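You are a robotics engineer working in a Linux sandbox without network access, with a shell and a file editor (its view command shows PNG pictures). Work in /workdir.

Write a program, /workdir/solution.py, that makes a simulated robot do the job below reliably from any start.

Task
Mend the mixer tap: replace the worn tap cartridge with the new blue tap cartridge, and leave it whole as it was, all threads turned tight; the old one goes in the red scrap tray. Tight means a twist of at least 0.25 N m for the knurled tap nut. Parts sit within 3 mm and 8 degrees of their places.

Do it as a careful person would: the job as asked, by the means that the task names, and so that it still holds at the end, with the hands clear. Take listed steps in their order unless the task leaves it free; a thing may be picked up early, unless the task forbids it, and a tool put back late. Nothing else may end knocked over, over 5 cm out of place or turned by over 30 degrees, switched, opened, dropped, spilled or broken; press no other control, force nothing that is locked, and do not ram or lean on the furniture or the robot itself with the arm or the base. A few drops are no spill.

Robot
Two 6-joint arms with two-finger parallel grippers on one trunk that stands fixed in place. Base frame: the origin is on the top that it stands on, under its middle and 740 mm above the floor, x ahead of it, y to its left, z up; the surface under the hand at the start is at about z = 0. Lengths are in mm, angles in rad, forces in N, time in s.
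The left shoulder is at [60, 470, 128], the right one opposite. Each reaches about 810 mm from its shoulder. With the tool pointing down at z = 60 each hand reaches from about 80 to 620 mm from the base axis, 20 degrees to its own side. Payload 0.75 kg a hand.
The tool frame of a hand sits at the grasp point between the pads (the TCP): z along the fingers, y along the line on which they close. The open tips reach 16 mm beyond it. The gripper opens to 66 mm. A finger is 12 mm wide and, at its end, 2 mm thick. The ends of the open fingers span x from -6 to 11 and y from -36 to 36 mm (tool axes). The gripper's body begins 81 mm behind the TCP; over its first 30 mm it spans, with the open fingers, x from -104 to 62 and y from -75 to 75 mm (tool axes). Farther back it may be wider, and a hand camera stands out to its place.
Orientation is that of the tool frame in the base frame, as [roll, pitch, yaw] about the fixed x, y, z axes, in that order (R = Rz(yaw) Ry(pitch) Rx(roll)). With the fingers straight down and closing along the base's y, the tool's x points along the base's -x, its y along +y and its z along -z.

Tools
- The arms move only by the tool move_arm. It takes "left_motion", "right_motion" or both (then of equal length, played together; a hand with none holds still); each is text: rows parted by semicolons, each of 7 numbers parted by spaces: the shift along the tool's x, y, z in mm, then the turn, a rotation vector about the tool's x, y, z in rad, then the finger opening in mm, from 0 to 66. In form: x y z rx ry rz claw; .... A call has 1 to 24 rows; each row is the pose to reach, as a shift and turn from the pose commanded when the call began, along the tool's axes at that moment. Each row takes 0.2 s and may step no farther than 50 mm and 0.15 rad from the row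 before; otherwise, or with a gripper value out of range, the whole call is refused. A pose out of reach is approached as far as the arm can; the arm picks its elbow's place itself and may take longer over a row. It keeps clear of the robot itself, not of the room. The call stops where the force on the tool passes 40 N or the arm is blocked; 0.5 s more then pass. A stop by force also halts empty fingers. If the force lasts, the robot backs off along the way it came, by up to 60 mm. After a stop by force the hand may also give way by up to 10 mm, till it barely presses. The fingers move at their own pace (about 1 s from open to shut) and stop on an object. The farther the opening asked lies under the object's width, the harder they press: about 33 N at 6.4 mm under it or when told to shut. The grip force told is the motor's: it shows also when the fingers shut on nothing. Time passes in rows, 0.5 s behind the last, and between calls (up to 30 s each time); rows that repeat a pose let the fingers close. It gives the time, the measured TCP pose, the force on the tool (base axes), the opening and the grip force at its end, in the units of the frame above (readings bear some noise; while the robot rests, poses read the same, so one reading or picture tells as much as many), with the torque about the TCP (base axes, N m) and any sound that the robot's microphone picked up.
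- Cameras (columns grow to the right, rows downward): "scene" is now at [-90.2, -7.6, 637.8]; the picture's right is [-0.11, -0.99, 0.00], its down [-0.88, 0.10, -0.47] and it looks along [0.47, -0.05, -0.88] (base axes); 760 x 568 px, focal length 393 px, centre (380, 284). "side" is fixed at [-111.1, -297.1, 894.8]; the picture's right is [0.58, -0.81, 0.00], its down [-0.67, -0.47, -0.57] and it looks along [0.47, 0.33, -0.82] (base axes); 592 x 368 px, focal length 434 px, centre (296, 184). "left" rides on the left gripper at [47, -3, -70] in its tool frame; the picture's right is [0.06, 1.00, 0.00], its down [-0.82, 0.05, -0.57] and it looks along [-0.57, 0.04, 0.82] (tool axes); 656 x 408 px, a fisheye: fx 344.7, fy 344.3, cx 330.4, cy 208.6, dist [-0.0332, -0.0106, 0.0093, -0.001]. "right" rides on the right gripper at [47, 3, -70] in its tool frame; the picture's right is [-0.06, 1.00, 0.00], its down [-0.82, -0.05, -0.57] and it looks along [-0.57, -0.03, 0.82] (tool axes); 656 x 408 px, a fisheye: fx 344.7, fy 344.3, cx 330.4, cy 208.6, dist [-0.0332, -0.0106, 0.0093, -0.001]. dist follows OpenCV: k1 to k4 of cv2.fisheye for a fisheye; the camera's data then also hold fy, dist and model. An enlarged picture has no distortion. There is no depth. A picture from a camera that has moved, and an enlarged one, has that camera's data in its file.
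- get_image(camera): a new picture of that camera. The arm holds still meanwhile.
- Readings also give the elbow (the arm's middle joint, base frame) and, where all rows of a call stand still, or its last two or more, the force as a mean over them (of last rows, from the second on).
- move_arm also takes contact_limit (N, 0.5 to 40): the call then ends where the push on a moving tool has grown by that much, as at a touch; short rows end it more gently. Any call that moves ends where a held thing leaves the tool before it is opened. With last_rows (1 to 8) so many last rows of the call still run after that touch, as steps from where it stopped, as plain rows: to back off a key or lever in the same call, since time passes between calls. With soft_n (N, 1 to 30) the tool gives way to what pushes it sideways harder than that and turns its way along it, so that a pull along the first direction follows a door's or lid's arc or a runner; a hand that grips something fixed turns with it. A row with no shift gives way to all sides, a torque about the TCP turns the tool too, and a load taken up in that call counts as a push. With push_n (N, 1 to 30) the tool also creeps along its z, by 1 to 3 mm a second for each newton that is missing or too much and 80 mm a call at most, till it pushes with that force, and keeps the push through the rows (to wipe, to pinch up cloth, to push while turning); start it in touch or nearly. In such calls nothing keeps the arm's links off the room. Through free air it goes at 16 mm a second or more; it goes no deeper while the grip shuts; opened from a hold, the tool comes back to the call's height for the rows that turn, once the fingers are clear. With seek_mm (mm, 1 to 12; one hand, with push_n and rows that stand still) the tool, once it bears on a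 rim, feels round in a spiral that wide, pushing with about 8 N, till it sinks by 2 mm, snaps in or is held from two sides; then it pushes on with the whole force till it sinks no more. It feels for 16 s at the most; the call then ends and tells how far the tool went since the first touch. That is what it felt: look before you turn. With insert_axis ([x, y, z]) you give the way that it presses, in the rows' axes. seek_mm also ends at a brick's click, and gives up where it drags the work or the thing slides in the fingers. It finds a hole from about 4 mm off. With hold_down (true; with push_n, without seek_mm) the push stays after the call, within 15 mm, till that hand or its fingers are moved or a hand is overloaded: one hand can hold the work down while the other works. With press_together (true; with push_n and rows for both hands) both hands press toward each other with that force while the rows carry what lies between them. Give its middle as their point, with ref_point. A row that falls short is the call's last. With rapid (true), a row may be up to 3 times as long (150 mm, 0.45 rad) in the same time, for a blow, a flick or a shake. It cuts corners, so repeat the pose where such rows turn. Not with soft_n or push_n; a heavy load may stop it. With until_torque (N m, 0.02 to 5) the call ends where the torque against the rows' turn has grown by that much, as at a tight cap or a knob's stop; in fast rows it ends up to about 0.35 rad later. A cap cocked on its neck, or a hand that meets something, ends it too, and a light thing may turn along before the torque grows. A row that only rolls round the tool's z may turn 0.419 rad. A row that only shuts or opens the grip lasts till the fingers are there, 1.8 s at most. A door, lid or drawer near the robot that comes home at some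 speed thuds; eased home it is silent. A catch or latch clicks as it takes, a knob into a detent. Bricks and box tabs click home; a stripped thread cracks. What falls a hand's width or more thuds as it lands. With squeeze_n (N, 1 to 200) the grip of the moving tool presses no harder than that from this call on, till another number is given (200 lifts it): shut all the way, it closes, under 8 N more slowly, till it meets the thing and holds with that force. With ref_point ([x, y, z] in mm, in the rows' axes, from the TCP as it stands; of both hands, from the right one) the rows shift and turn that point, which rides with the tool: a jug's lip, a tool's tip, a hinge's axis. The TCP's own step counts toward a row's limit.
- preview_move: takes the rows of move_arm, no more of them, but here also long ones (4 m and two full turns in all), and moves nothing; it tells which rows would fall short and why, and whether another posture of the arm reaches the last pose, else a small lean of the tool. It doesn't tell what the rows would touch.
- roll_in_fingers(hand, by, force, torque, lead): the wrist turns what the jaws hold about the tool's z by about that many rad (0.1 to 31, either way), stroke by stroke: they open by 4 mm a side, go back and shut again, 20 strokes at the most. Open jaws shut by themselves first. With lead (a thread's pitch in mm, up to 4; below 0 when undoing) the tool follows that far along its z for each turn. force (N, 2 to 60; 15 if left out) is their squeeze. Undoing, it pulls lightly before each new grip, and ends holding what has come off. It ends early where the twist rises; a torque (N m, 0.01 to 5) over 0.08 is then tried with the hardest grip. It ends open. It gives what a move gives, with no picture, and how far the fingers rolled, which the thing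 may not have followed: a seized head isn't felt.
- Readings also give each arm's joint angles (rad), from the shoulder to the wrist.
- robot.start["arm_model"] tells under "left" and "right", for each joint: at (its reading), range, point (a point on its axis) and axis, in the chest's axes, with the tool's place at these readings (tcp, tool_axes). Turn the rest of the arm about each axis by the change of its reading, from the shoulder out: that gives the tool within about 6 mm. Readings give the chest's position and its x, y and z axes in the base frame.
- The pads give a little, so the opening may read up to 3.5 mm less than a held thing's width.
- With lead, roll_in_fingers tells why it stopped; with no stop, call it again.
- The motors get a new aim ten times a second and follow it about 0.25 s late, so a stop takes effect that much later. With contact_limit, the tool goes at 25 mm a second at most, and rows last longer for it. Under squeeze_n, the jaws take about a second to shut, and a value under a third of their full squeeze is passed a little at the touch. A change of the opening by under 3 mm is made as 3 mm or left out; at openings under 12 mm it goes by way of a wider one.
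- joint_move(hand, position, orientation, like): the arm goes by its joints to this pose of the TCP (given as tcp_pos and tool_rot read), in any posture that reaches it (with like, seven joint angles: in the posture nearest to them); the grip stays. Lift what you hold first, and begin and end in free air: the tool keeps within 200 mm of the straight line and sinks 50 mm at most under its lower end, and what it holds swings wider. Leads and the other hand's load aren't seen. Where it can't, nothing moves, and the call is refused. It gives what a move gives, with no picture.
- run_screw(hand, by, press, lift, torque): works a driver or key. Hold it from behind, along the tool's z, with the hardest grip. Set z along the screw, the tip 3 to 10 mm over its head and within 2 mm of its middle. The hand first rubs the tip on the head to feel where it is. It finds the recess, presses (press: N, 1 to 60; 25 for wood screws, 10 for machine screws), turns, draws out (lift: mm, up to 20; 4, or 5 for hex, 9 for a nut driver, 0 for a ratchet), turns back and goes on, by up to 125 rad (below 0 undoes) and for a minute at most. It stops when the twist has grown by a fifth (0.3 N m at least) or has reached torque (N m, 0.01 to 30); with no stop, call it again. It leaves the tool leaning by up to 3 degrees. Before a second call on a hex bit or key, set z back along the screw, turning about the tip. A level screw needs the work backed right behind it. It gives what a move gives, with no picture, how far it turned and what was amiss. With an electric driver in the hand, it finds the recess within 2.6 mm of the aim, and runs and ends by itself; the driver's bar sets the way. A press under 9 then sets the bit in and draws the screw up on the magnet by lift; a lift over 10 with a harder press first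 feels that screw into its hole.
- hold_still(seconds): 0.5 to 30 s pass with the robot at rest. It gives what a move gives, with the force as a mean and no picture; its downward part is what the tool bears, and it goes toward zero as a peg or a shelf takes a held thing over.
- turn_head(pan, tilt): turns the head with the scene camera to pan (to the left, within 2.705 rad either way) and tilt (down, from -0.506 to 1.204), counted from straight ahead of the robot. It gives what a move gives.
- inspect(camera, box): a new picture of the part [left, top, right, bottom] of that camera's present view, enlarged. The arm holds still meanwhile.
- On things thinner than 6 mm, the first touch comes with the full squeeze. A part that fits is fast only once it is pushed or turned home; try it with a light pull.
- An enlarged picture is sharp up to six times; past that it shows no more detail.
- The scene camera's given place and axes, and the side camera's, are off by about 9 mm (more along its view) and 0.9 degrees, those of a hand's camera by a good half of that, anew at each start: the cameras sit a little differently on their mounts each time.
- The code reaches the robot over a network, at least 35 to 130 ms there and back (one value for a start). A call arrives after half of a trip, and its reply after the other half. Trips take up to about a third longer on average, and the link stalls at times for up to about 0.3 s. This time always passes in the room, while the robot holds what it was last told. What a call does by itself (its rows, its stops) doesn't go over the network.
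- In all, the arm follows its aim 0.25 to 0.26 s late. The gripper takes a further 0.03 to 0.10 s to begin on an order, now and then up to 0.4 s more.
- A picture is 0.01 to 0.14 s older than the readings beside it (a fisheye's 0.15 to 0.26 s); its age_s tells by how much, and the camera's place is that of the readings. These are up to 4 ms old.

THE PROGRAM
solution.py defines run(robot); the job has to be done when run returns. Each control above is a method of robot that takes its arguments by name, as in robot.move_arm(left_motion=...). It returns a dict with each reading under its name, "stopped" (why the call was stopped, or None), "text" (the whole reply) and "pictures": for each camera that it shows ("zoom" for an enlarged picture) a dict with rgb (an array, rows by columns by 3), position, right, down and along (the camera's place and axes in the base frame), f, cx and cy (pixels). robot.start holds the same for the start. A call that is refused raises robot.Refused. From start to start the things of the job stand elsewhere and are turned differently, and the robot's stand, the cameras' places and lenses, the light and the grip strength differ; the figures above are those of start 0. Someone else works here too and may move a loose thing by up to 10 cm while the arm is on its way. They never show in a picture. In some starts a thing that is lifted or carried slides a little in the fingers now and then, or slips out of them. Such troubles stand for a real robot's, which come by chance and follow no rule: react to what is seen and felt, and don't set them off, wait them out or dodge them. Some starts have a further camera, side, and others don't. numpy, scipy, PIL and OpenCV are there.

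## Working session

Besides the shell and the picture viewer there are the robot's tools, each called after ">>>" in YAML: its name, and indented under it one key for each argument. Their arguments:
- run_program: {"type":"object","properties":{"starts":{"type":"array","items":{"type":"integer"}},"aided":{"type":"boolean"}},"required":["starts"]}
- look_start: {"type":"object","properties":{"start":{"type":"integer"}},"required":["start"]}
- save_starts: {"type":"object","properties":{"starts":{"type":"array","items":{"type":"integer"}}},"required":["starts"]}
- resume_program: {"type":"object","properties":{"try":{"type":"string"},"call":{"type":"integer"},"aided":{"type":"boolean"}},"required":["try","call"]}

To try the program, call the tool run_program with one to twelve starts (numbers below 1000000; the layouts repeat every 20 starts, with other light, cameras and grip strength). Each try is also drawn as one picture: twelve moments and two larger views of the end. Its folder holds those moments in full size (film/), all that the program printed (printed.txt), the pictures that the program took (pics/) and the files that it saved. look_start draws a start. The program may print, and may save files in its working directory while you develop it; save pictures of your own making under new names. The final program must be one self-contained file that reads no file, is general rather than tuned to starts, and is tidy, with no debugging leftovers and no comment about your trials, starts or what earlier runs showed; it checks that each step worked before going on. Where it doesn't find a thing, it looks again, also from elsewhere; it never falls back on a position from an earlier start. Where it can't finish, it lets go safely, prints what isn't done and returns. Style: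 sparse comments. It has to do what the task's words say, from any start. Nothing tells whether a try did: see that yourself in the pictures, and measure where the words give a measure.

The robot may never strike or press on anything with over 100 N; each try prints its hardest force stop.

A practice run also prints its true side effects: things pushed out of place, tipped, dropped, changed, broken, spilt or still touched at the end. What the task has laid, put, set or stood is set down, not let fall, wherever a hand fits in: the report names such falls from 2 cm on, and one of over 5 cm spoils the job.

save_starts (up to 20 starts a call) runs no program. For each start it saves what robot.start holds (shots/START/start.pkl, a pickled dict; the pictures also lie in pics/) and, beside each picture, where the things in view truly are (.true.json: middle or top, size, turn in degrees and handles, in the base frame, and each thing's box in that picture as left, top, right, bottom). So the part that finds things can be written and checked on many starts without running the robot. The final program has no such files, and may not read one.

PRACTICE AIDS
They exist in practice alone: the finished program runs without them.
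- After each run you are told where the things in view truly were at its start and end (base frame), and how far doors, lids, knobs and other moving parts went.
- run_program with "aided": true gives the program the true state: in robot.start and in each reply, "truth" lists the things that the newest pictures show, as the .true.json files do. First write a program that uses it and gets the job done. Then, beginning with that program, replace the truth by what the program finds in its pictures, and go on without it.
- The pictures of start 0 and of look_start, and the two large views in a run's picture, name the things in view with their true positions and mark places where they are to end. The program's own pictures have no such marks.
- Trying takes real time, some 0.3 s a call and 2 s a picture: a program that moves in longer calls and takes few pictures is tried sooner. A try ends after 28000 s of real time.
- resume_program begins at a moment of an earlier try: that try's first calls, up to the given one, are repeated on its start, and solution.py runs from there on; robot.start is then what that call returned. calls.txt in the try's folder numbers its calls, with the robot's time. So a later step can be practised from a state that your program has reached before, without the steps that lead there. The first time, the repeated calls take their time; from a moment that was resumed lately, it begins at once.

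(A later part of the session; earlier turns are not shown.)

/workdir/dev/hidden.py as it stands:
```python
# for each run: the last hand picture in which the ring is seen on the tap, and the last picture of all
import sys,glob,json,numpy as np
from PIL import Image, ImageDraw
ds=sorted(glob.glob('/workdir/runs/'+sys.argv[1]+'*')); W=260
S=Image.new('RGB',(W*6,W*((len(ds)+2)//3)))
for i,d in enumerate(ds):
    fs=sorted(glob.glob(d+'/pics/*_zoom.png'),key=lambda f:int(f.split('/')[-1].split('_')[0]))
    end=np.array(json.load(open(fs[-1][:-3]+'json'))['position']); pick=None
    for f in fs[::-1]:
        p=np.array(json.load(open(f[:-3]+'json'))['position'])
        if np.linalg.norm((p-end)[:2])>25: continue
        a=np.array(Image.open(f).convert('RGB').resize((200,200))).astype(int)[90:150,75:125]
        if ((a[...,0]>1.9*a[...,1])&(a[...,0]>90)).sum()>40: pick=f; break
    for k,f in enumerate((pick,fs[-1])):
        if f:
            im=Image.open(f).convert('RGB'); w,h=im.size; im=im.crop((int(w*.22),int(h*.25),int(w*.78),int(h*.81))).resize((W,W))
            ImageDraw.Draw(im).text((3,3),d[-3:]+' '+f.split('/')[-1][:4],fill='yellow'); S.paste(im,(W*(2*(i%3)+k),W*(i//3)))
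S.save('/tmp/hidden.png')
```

View /tmp/inc.png

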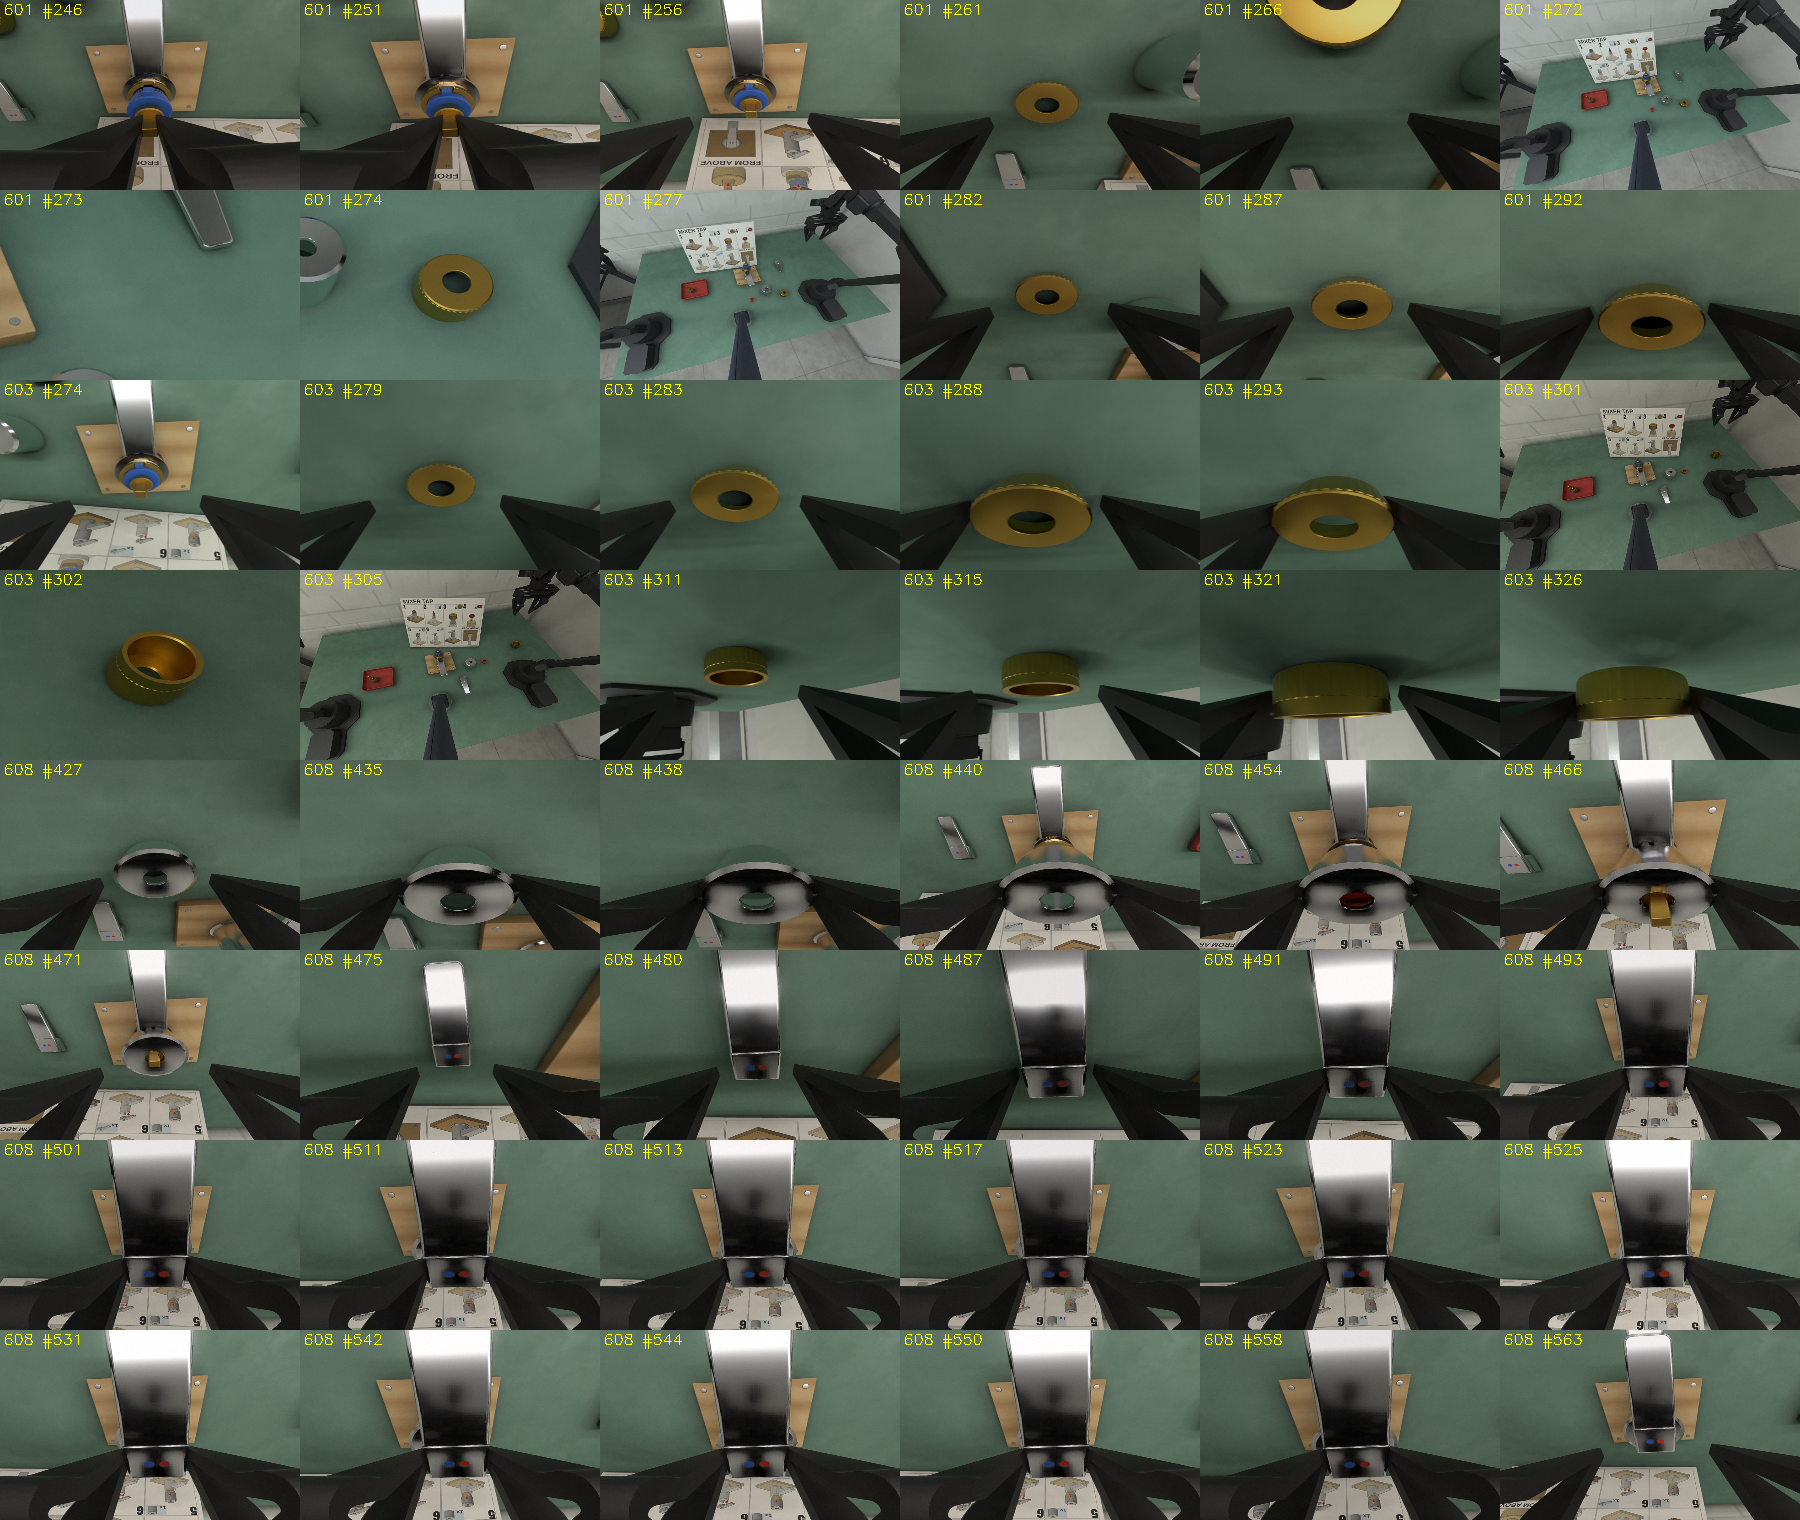

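>>> run_program:
  starts: [602,604,607,610,613,616,618,619]

```text
start 602: the program ran to its end; ended at 542 s after 462 calls; force stops 0; side effects: none; picture: runs/083_start602/film.png
truly, at the start (base frame, mm): blue tap cartridge middle [174.0, -222.0, 40.0], turned 169.0 degrees; chrome dome middle [200.0, -100.0, 131.0], turned -90.0 degrees; mixer lever middle [166.0, -100.0, 178.0], turned -90.0 degrees; red scrap tray top [170.0, 230.0, 4.0], turned -90.0 degrees; mixer tap leaflet middle [433.0, -46.0, 133.0], turned -93.0 degrees; red scrap tray middle [170.0, 230.0, 13.0], turned -90.0 degrees
truly, at the end (base frame, mm): blue tap cartridge middle [198.0, -99.0, 140.0], turned -90.0 degrees; chrome dome middle [200.0, -99.0, 131.0], turned -90.0 degrees; mixer lever middle [166.0, -100.0, 178.0], turned -90.0 degrees; worn tap cartridge middle [152.0, 245.0, 44.0], turned -89.0 degrees; red scrap tray top [170.0, 230.0, 4.0], turned -90.0 degrees; red scrap tray middle [170.0, 230.0, 13.0], turned -90.0 degrees; mixer tap leaflet middle [433.0, -46.0, 133.0], turned -93.0 degrees
The tap is mended and the worn cartridge is in the tray.

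start 604: the program ran to its end; ended at 701 s after 586 calls; force stops 0; side effects: none; picture: runs/083_start604/film.png
truly, at the start (base frame, mm): blue tap cartridge middle [119.0, -328.0, 40.0], turned -171.0 degrees; chrome dome middle [250.0, -50.0, 131.0], turned -90.0 degrees; mixer lever middle [216.0, -50.0, 178.0], turned -90.0 degrees; red scrap tray top [220.0, 280.0, 4.0], turned -90.0 degrees; mixer tap leaflet middle [470.0, 3.0, 133.0], turned -88.0 degrees; red scrap tray middle [220.0, 280.0, 13.0], turned -90.0 degrees
truly, at the end (base frame, mm): blue tap cartridge middle [248.0, -50.0, 140.0], turned -90.0 degrees; chrome dome middle [250.0, -51.0, 131.0], turned -99.0 degrees; mixer lever middle [216.0, -50.0, 178.0], turned -90.0 degrees; worn tap cartridge middle [212.0, 290.0, 44.0], turned -89.0 degrees; red scrap tray top [220.0, 280.0, 4.0], turned -90.0 degrees; red scrap tray middle [220.0, 280.0, 13.0], turned -90.0 degrees
The tap is mended and the worn cartridge is in the tray.

start 607: the program ran to its end; ended at 568 s after 489 calls; force stops 0; side effects: none; picture: runs/083_start607/film.png
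truly, at the start (base frame, mm): blue tap cartridge middle [55.0, -275.0, 40.0], turned -77.0 degrees; chrome dome middle [200.0, -100.0, 131.0], turned -90.0 degrees; mixer lever middle [166.0, -100.0, 178.0], turned -90.0 degrees; red scrap tray top [170.0, 230.0, 4.0], turned -90.0 degrees; red scrap tray middle [170.0, 230.0, 13.0], turned -90.0 degrees; mixer tap leaflet middle [422.0, 11.0, 133.0], turned -72.0 degrees
truly, at the end (base frame, mm): blue tap cartridge middle [198.0, -100.0, 140.0], turned -90.0 degrees; chrome dome middle [199.0, -101.0, 131.0], turned -91.0 degrees; mixer lever middle [166.0, -100.0, 178.0], turned -90.0 degrees; worn tap cartridge middle [154.0, 242.0, 44.0], turned -90.0 degrees; red scrap tray top [170.0, 230.0, 4.0], turned -90.0 degrees; red scrap tray middle [170.0, 230.0, 13.0], turned -90.0 degrees
The tap is mended and the worn cartridge is in the tray.

start 610: the program ran to its end; ended at 614 s after 490 calls; force stops 0; side effects: none; picture: runs/083_start610/film.png
truly, at the start (base frame, mm): blue tap cartridge middle [117.0, -248.0, 40.0], turned 154.0 degrees; chrome dome middle [200.0, -100.0, 131.0], turned -90.0 degrees; mixer lever middle [166.0, -100.0, 178.0], turned -90.0 degrees; red scrap tray top [170.0, 230.0, 4.0], turned -90.0 degrees; red scrap tray middle [170.0, 230.0, 13.0], turned -90.0 degrees; mixer tap leaflet middle [422.0, -60.0, 133.0], turned -100.0 degrees
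truly, at the end (base frame, mm): blue tap cartridge middle [198.0, -99.0, 140.0], turned -90.0 degrees; chrome dome middle [200.0, -100.0, 131.0], turned -90.0 degrees; mixer lever middle [166.0, -100.0, 178.0], turned -90.0 degrees; worn tap cartridge middle [160.0, 230.0, 44.0], turned -89.0 degrees; red scrap tray top [170.0, 230.0, 4.0], turned -90.0 degrees; red scrap tray middle [170.0, 230.0, 13.0], turned -90.0 degrees; mixer tap leaflet middle [422.0, -60.0, 133.0], turned -100.0 degrees
The tap is mended and the worn cartridge is in the tray.

start 613: the program ran to its end; ended at 567 s after 466 calls; force stops 0; side effects: none; picture: runs/083_start613/film.png
truly, at the start (base frame, mm): blue tap cartridge middle [237.0, -238.0, 40.0], turned 34.0 degrees; chrome dome middle [200.0, -100.0, 131.0], turned -90.0 degrees; mixer lever middle [166.0, -100.0, 178.0], turned -90.0 degrees; red scrap tray top [170.0, 230.0, 4.0], turned -90.0 degrees; red scrap tray middle [170.0, 230.0, 13.0], turned -90.0 degrees; mixer tap leaflet middle [440.0, 20.0, 133.0], turned -96.0 degrees
truly, at the end (base frame, mm): blue tap cartridge middle [198.0, -100.0, 140.0], turned -89.0 degrees; chrome dome middle [200.0, -101.0, 131.0], turned -89.0 degrees; mixer lever middle [166.0, -100.0, 178.0], turned -90.0 degrees; worn tap cartridge middle [156.0, 241.0, 44.0], turned -91.0 degrees; red scrap tray top [170.0, 230.0, 4.0], turned -90.0 degrees; red scrap tray middle [170.0, 230.0, 13.0], turned -90.0 degrees
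The tap is mended and the worn cartridge is in the tray.

start 616: the program ran to its end; ended at 553 s after 452 calls; force stops 0; side effects: none; picture: runs/083_start616/film.png
truly, at the start (base frame, mm): blue tap cartridge middle [110.0, -289.0, 40.0], turned -81.0 degrees; chrome dome middle [250.0, -50.0, 131.0], turned -90.0 degrees; mixer lever middle [216.0, -50.0, 178.0], turned -90.0 degrees; red scrap tray top [220.0, 280.0, 4.0], turned -90.0 degrees; mixer tap leaflet middle [470.0, -55.0, 133.0], turned -108.0 degrees; red scrap tray middle [220.0, 280.0, 13.0], turned -90.0 degrees
truly, at the end (base frame, mm): blue tap cartridge middle [248.0, -49.0, 140.0], turned -89.0 degrees; chrome dome middle [249.0, -50.0, 131.0], turned -90.0 degrees; mixer lever middle [216.0, -50.0, 178.0], turned -90.0 degrees; worn tap cartridge middle [209.0, 295.0, 44.0], turned -90.0 degrees; red scrap tray top [220.0, 280.0, 4.0], turned -90.0 degrees; red scrap tray middle [220.0, 280.0, 13.0], turned -90.0 degrees
The tap is mended and the worn cartridge is in the tray.

start 618: the program ran to its end; ended at 581 s after 479 calls; force stops 0; side effects: none; picture: runs/083_start618/film.png
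truly, at the start (base frame, mm): blue tap cartridge middle [243.0, -249.0, 40.0], turned 22.0 degrees; chrome dome middle [250.0, -50.0, 131.0], turned -90.0 degrees; mixer lever middle [215.0, -50.0, 178.0], turned -90.0 degrees; red scrap tray top [220.0, 280.0, 4.0], turned -90.0 degrees; mixer tap leaflet middle [548.0, -74.0, 133.0], turned -87.0 degrees; red scrap tray middle [220.0, 280.0, 13.0], turned -90.0 degrees
truly, at the end (base frame, mm): blue tap cartridge middle [248.0, -50.0, 140.0], turned -88.0 degrees; chrome dome middle [250.0, -49.0, 131.0], turned -90.0 degrees; mixer lever middle [215.0, -50.0, 178.0], turned -90.0 degrees; worn tap cartridge middle [211.0, 289.0, 44.0], turned -89.0 degrees; red scrap tray top [220.0, 280.0, 4.0], turned -90.0 degrees; red scrap tray middle [220.0, 280.0, 13.0], turned -90.0 degrees
The tap is mended and the worn cartridge is in the tray.

start 619: the program ran to its end; ended at 726 s after 620 calls; force stops 0; side effects: none; picture: runs/083_start619/film.png
truly, at the start (base frame, mm): blue tap cartridge middle [186.0, -234.0, 40.0], turned 33.0 degrees; chrome dome middle [250.0, -50.0, 131.0], turned -90.0 degrees; mixer lever middle [216.0, -50.0, 178.0], turned -90.0 degrees; red scrap tray top [220.0, 280.0, 4.0], turned -90.0 degrees; mixer tap leaflet middle [503.0, -92.0, 133.0], turned -84.0 degrees; red scrap tray middle [220.0, 280.0, 13.0], turned -90.0 degrees
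truly, at the end (base frame, mm): blue tap cartridge middle [248.0, -50.0, 140.0], turned -89.0 degrees; chrome dome middle [250.0, -50.0, 131.0], turned -90.0 degrees; mixer lever middle [216.0, -50.0, 178.0], turned -90.0 degrees; worn tap cartridge middle [202.0, 290.0, 44.0], turned 0.0 degrees; red scrap tray top [220.0, 280.0, 4.0], turned -90.0 degrees; red scrap tray middle [220.0, 280.0, 13.0], turned -90.0 degrees; mixer tap leaflet middle [503.0, -92.0, 133.0], turned -84.0 degrees
The tap is mended and the worn cartridge is in the tray.
```

```bash
cd /workdir; python dev/hidden.py 083; for d in runs/083_*; do echo $d turn_head at: $(grep turn_head $d/calls.txt | awk '$1>34{printf "%s ", $1}'); done
cat > /tmp/m.py <<'E'
import glob, cv2, numpy as np, re
rows=[]
for d in sorted(glob.glob('runs/083_*')):
    calls=[l.split() for l in open(d+'/calls.txt') if l[0].isdigit()]
    nums=[int(c[0]) for c in calls if c[3] in ('inspect','get_image')]
    heads=[int(c[0]) for c in calls if c[3]=='turn_head' and int(c[0])>40]
    heads=[h for i,h in enumerate(heads) if not i or h-heads[i-1]>25]
    P=list(zip(nums,sorted(f for f in glob.glob(d+'/pics/*.png') if '/000_' not in f)))
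    for at in heads:
        k=max(i for i,(n,_) in enumerate(P) if n<at); ims=[]
        for n,f in P[k-3:k+9]:
            im=cv2.resize(cv2.imread(f),(300,190)); cv2.putText(im,f'{d[-3:]} #{n}',(3,14),0,0.5,(0,255,255),1); ims.append(im)
        rows+= [np.hstack(ims[:6]),np.hstack(ims[6:])]
cv2.imwrite('/tmp/inc.png',np.vstack(rows))
E
python /tmp/m.py
```

```text
runs/083_start602 turn_head at:
runs/083_start604 turn_head at: 81 85
runs/083_start607 turn_head at:
runs/083_start610 turn_head at: 111 115
runs/083_start613 turn_head at:
runs/083_start616 turn_head at:
runs/083_start618 turn_head at:
runs/083_start619 turn_head at: 213 217 228 232 245 249 260 264 411 415
```

View /tmp/hidden.png

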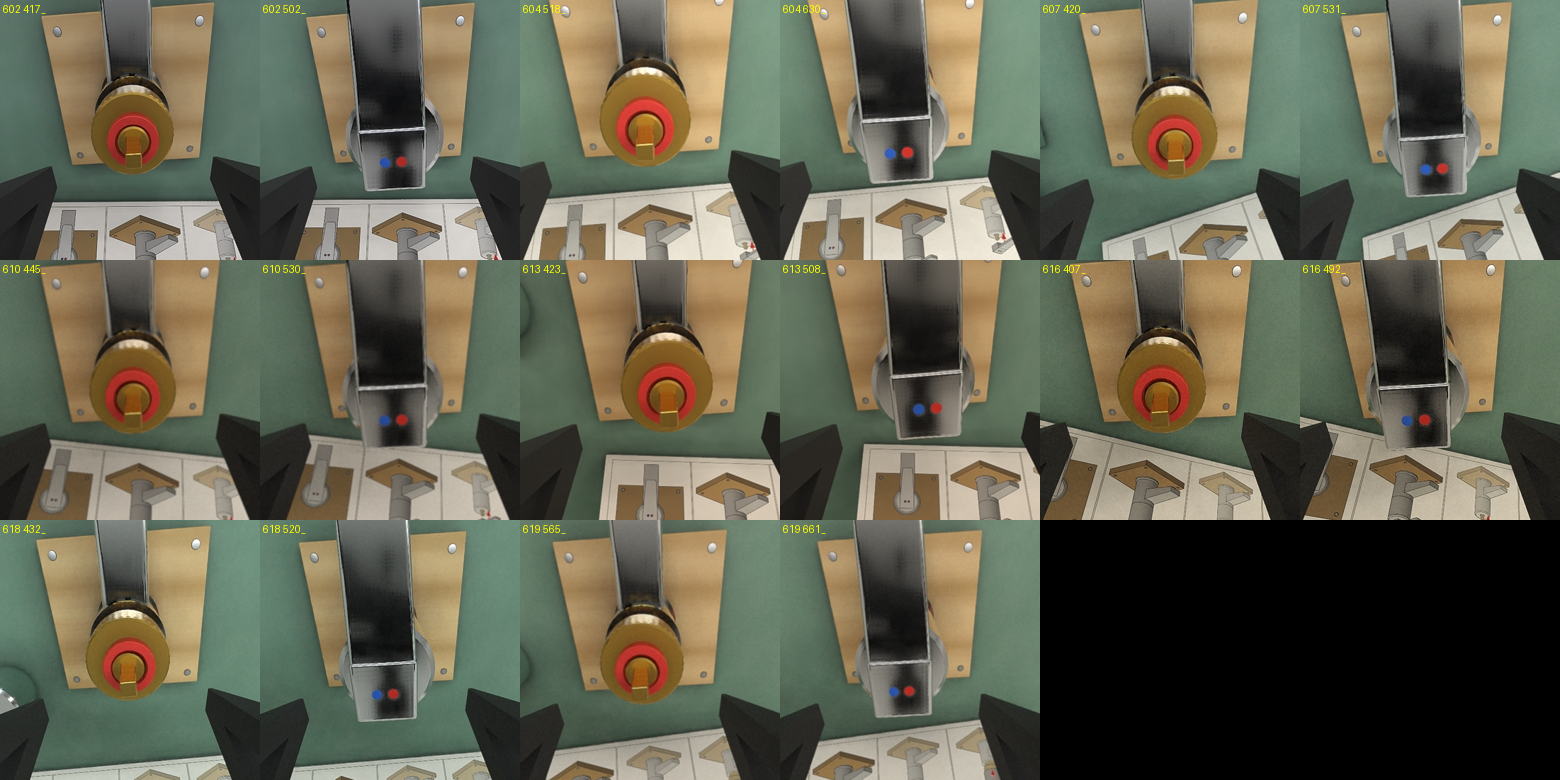

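View /tmp/inc.png

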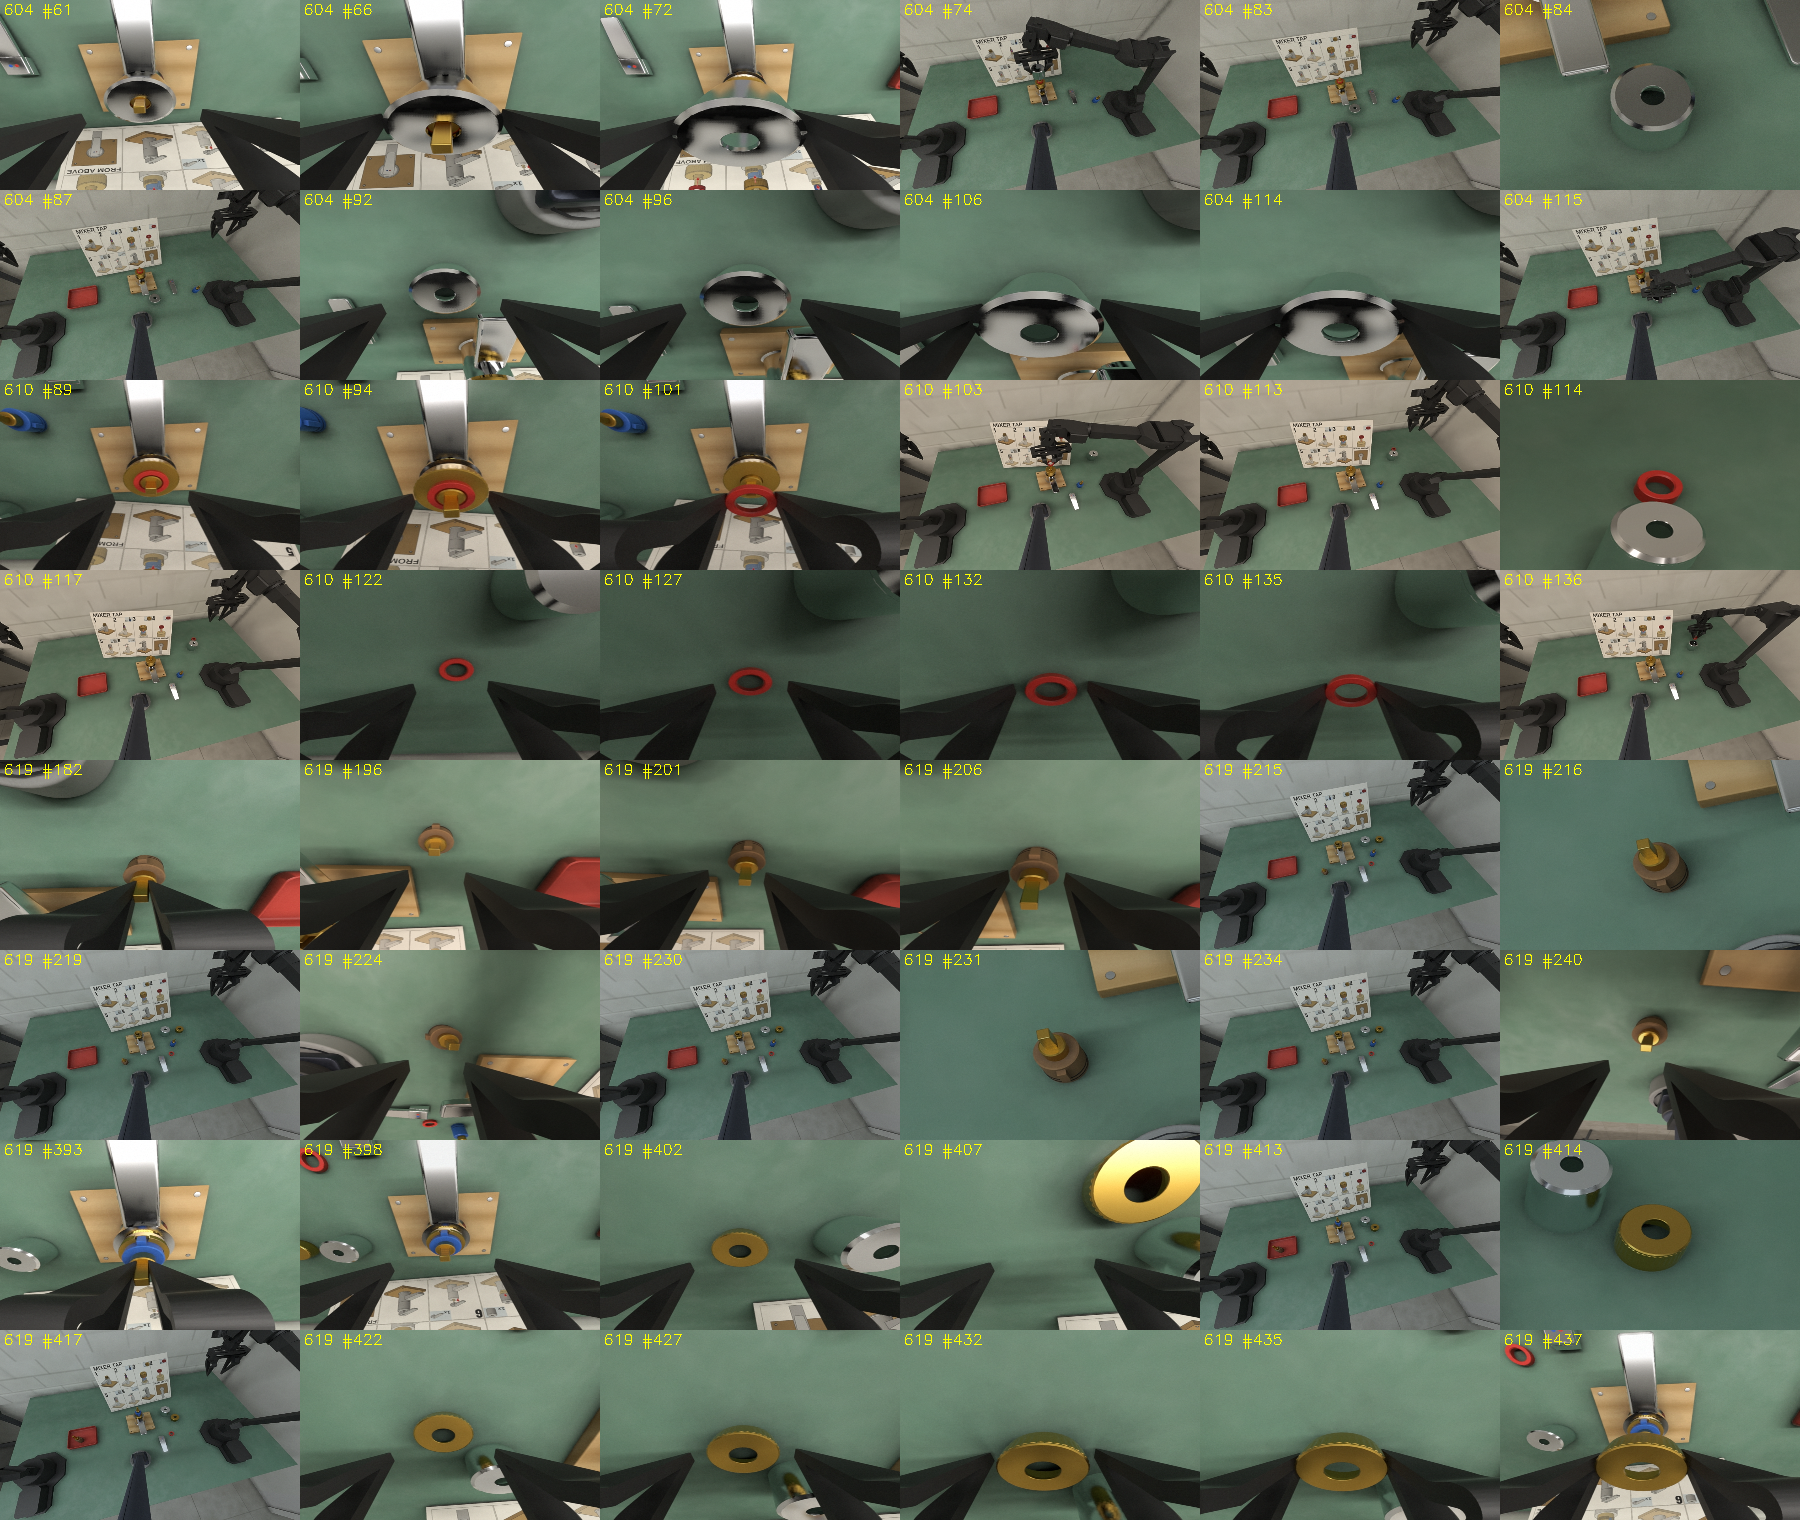

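```bash
cd /workdir && cmp solution.py runs/083_start619/solution.py && cmp solution.py runs/082_start600/solution.py && echo "solution.py is the tested file"; grep -c "say(\|pickle\|open(\|truth" solution.py
```

```text
solution.py is the tested file
0
```

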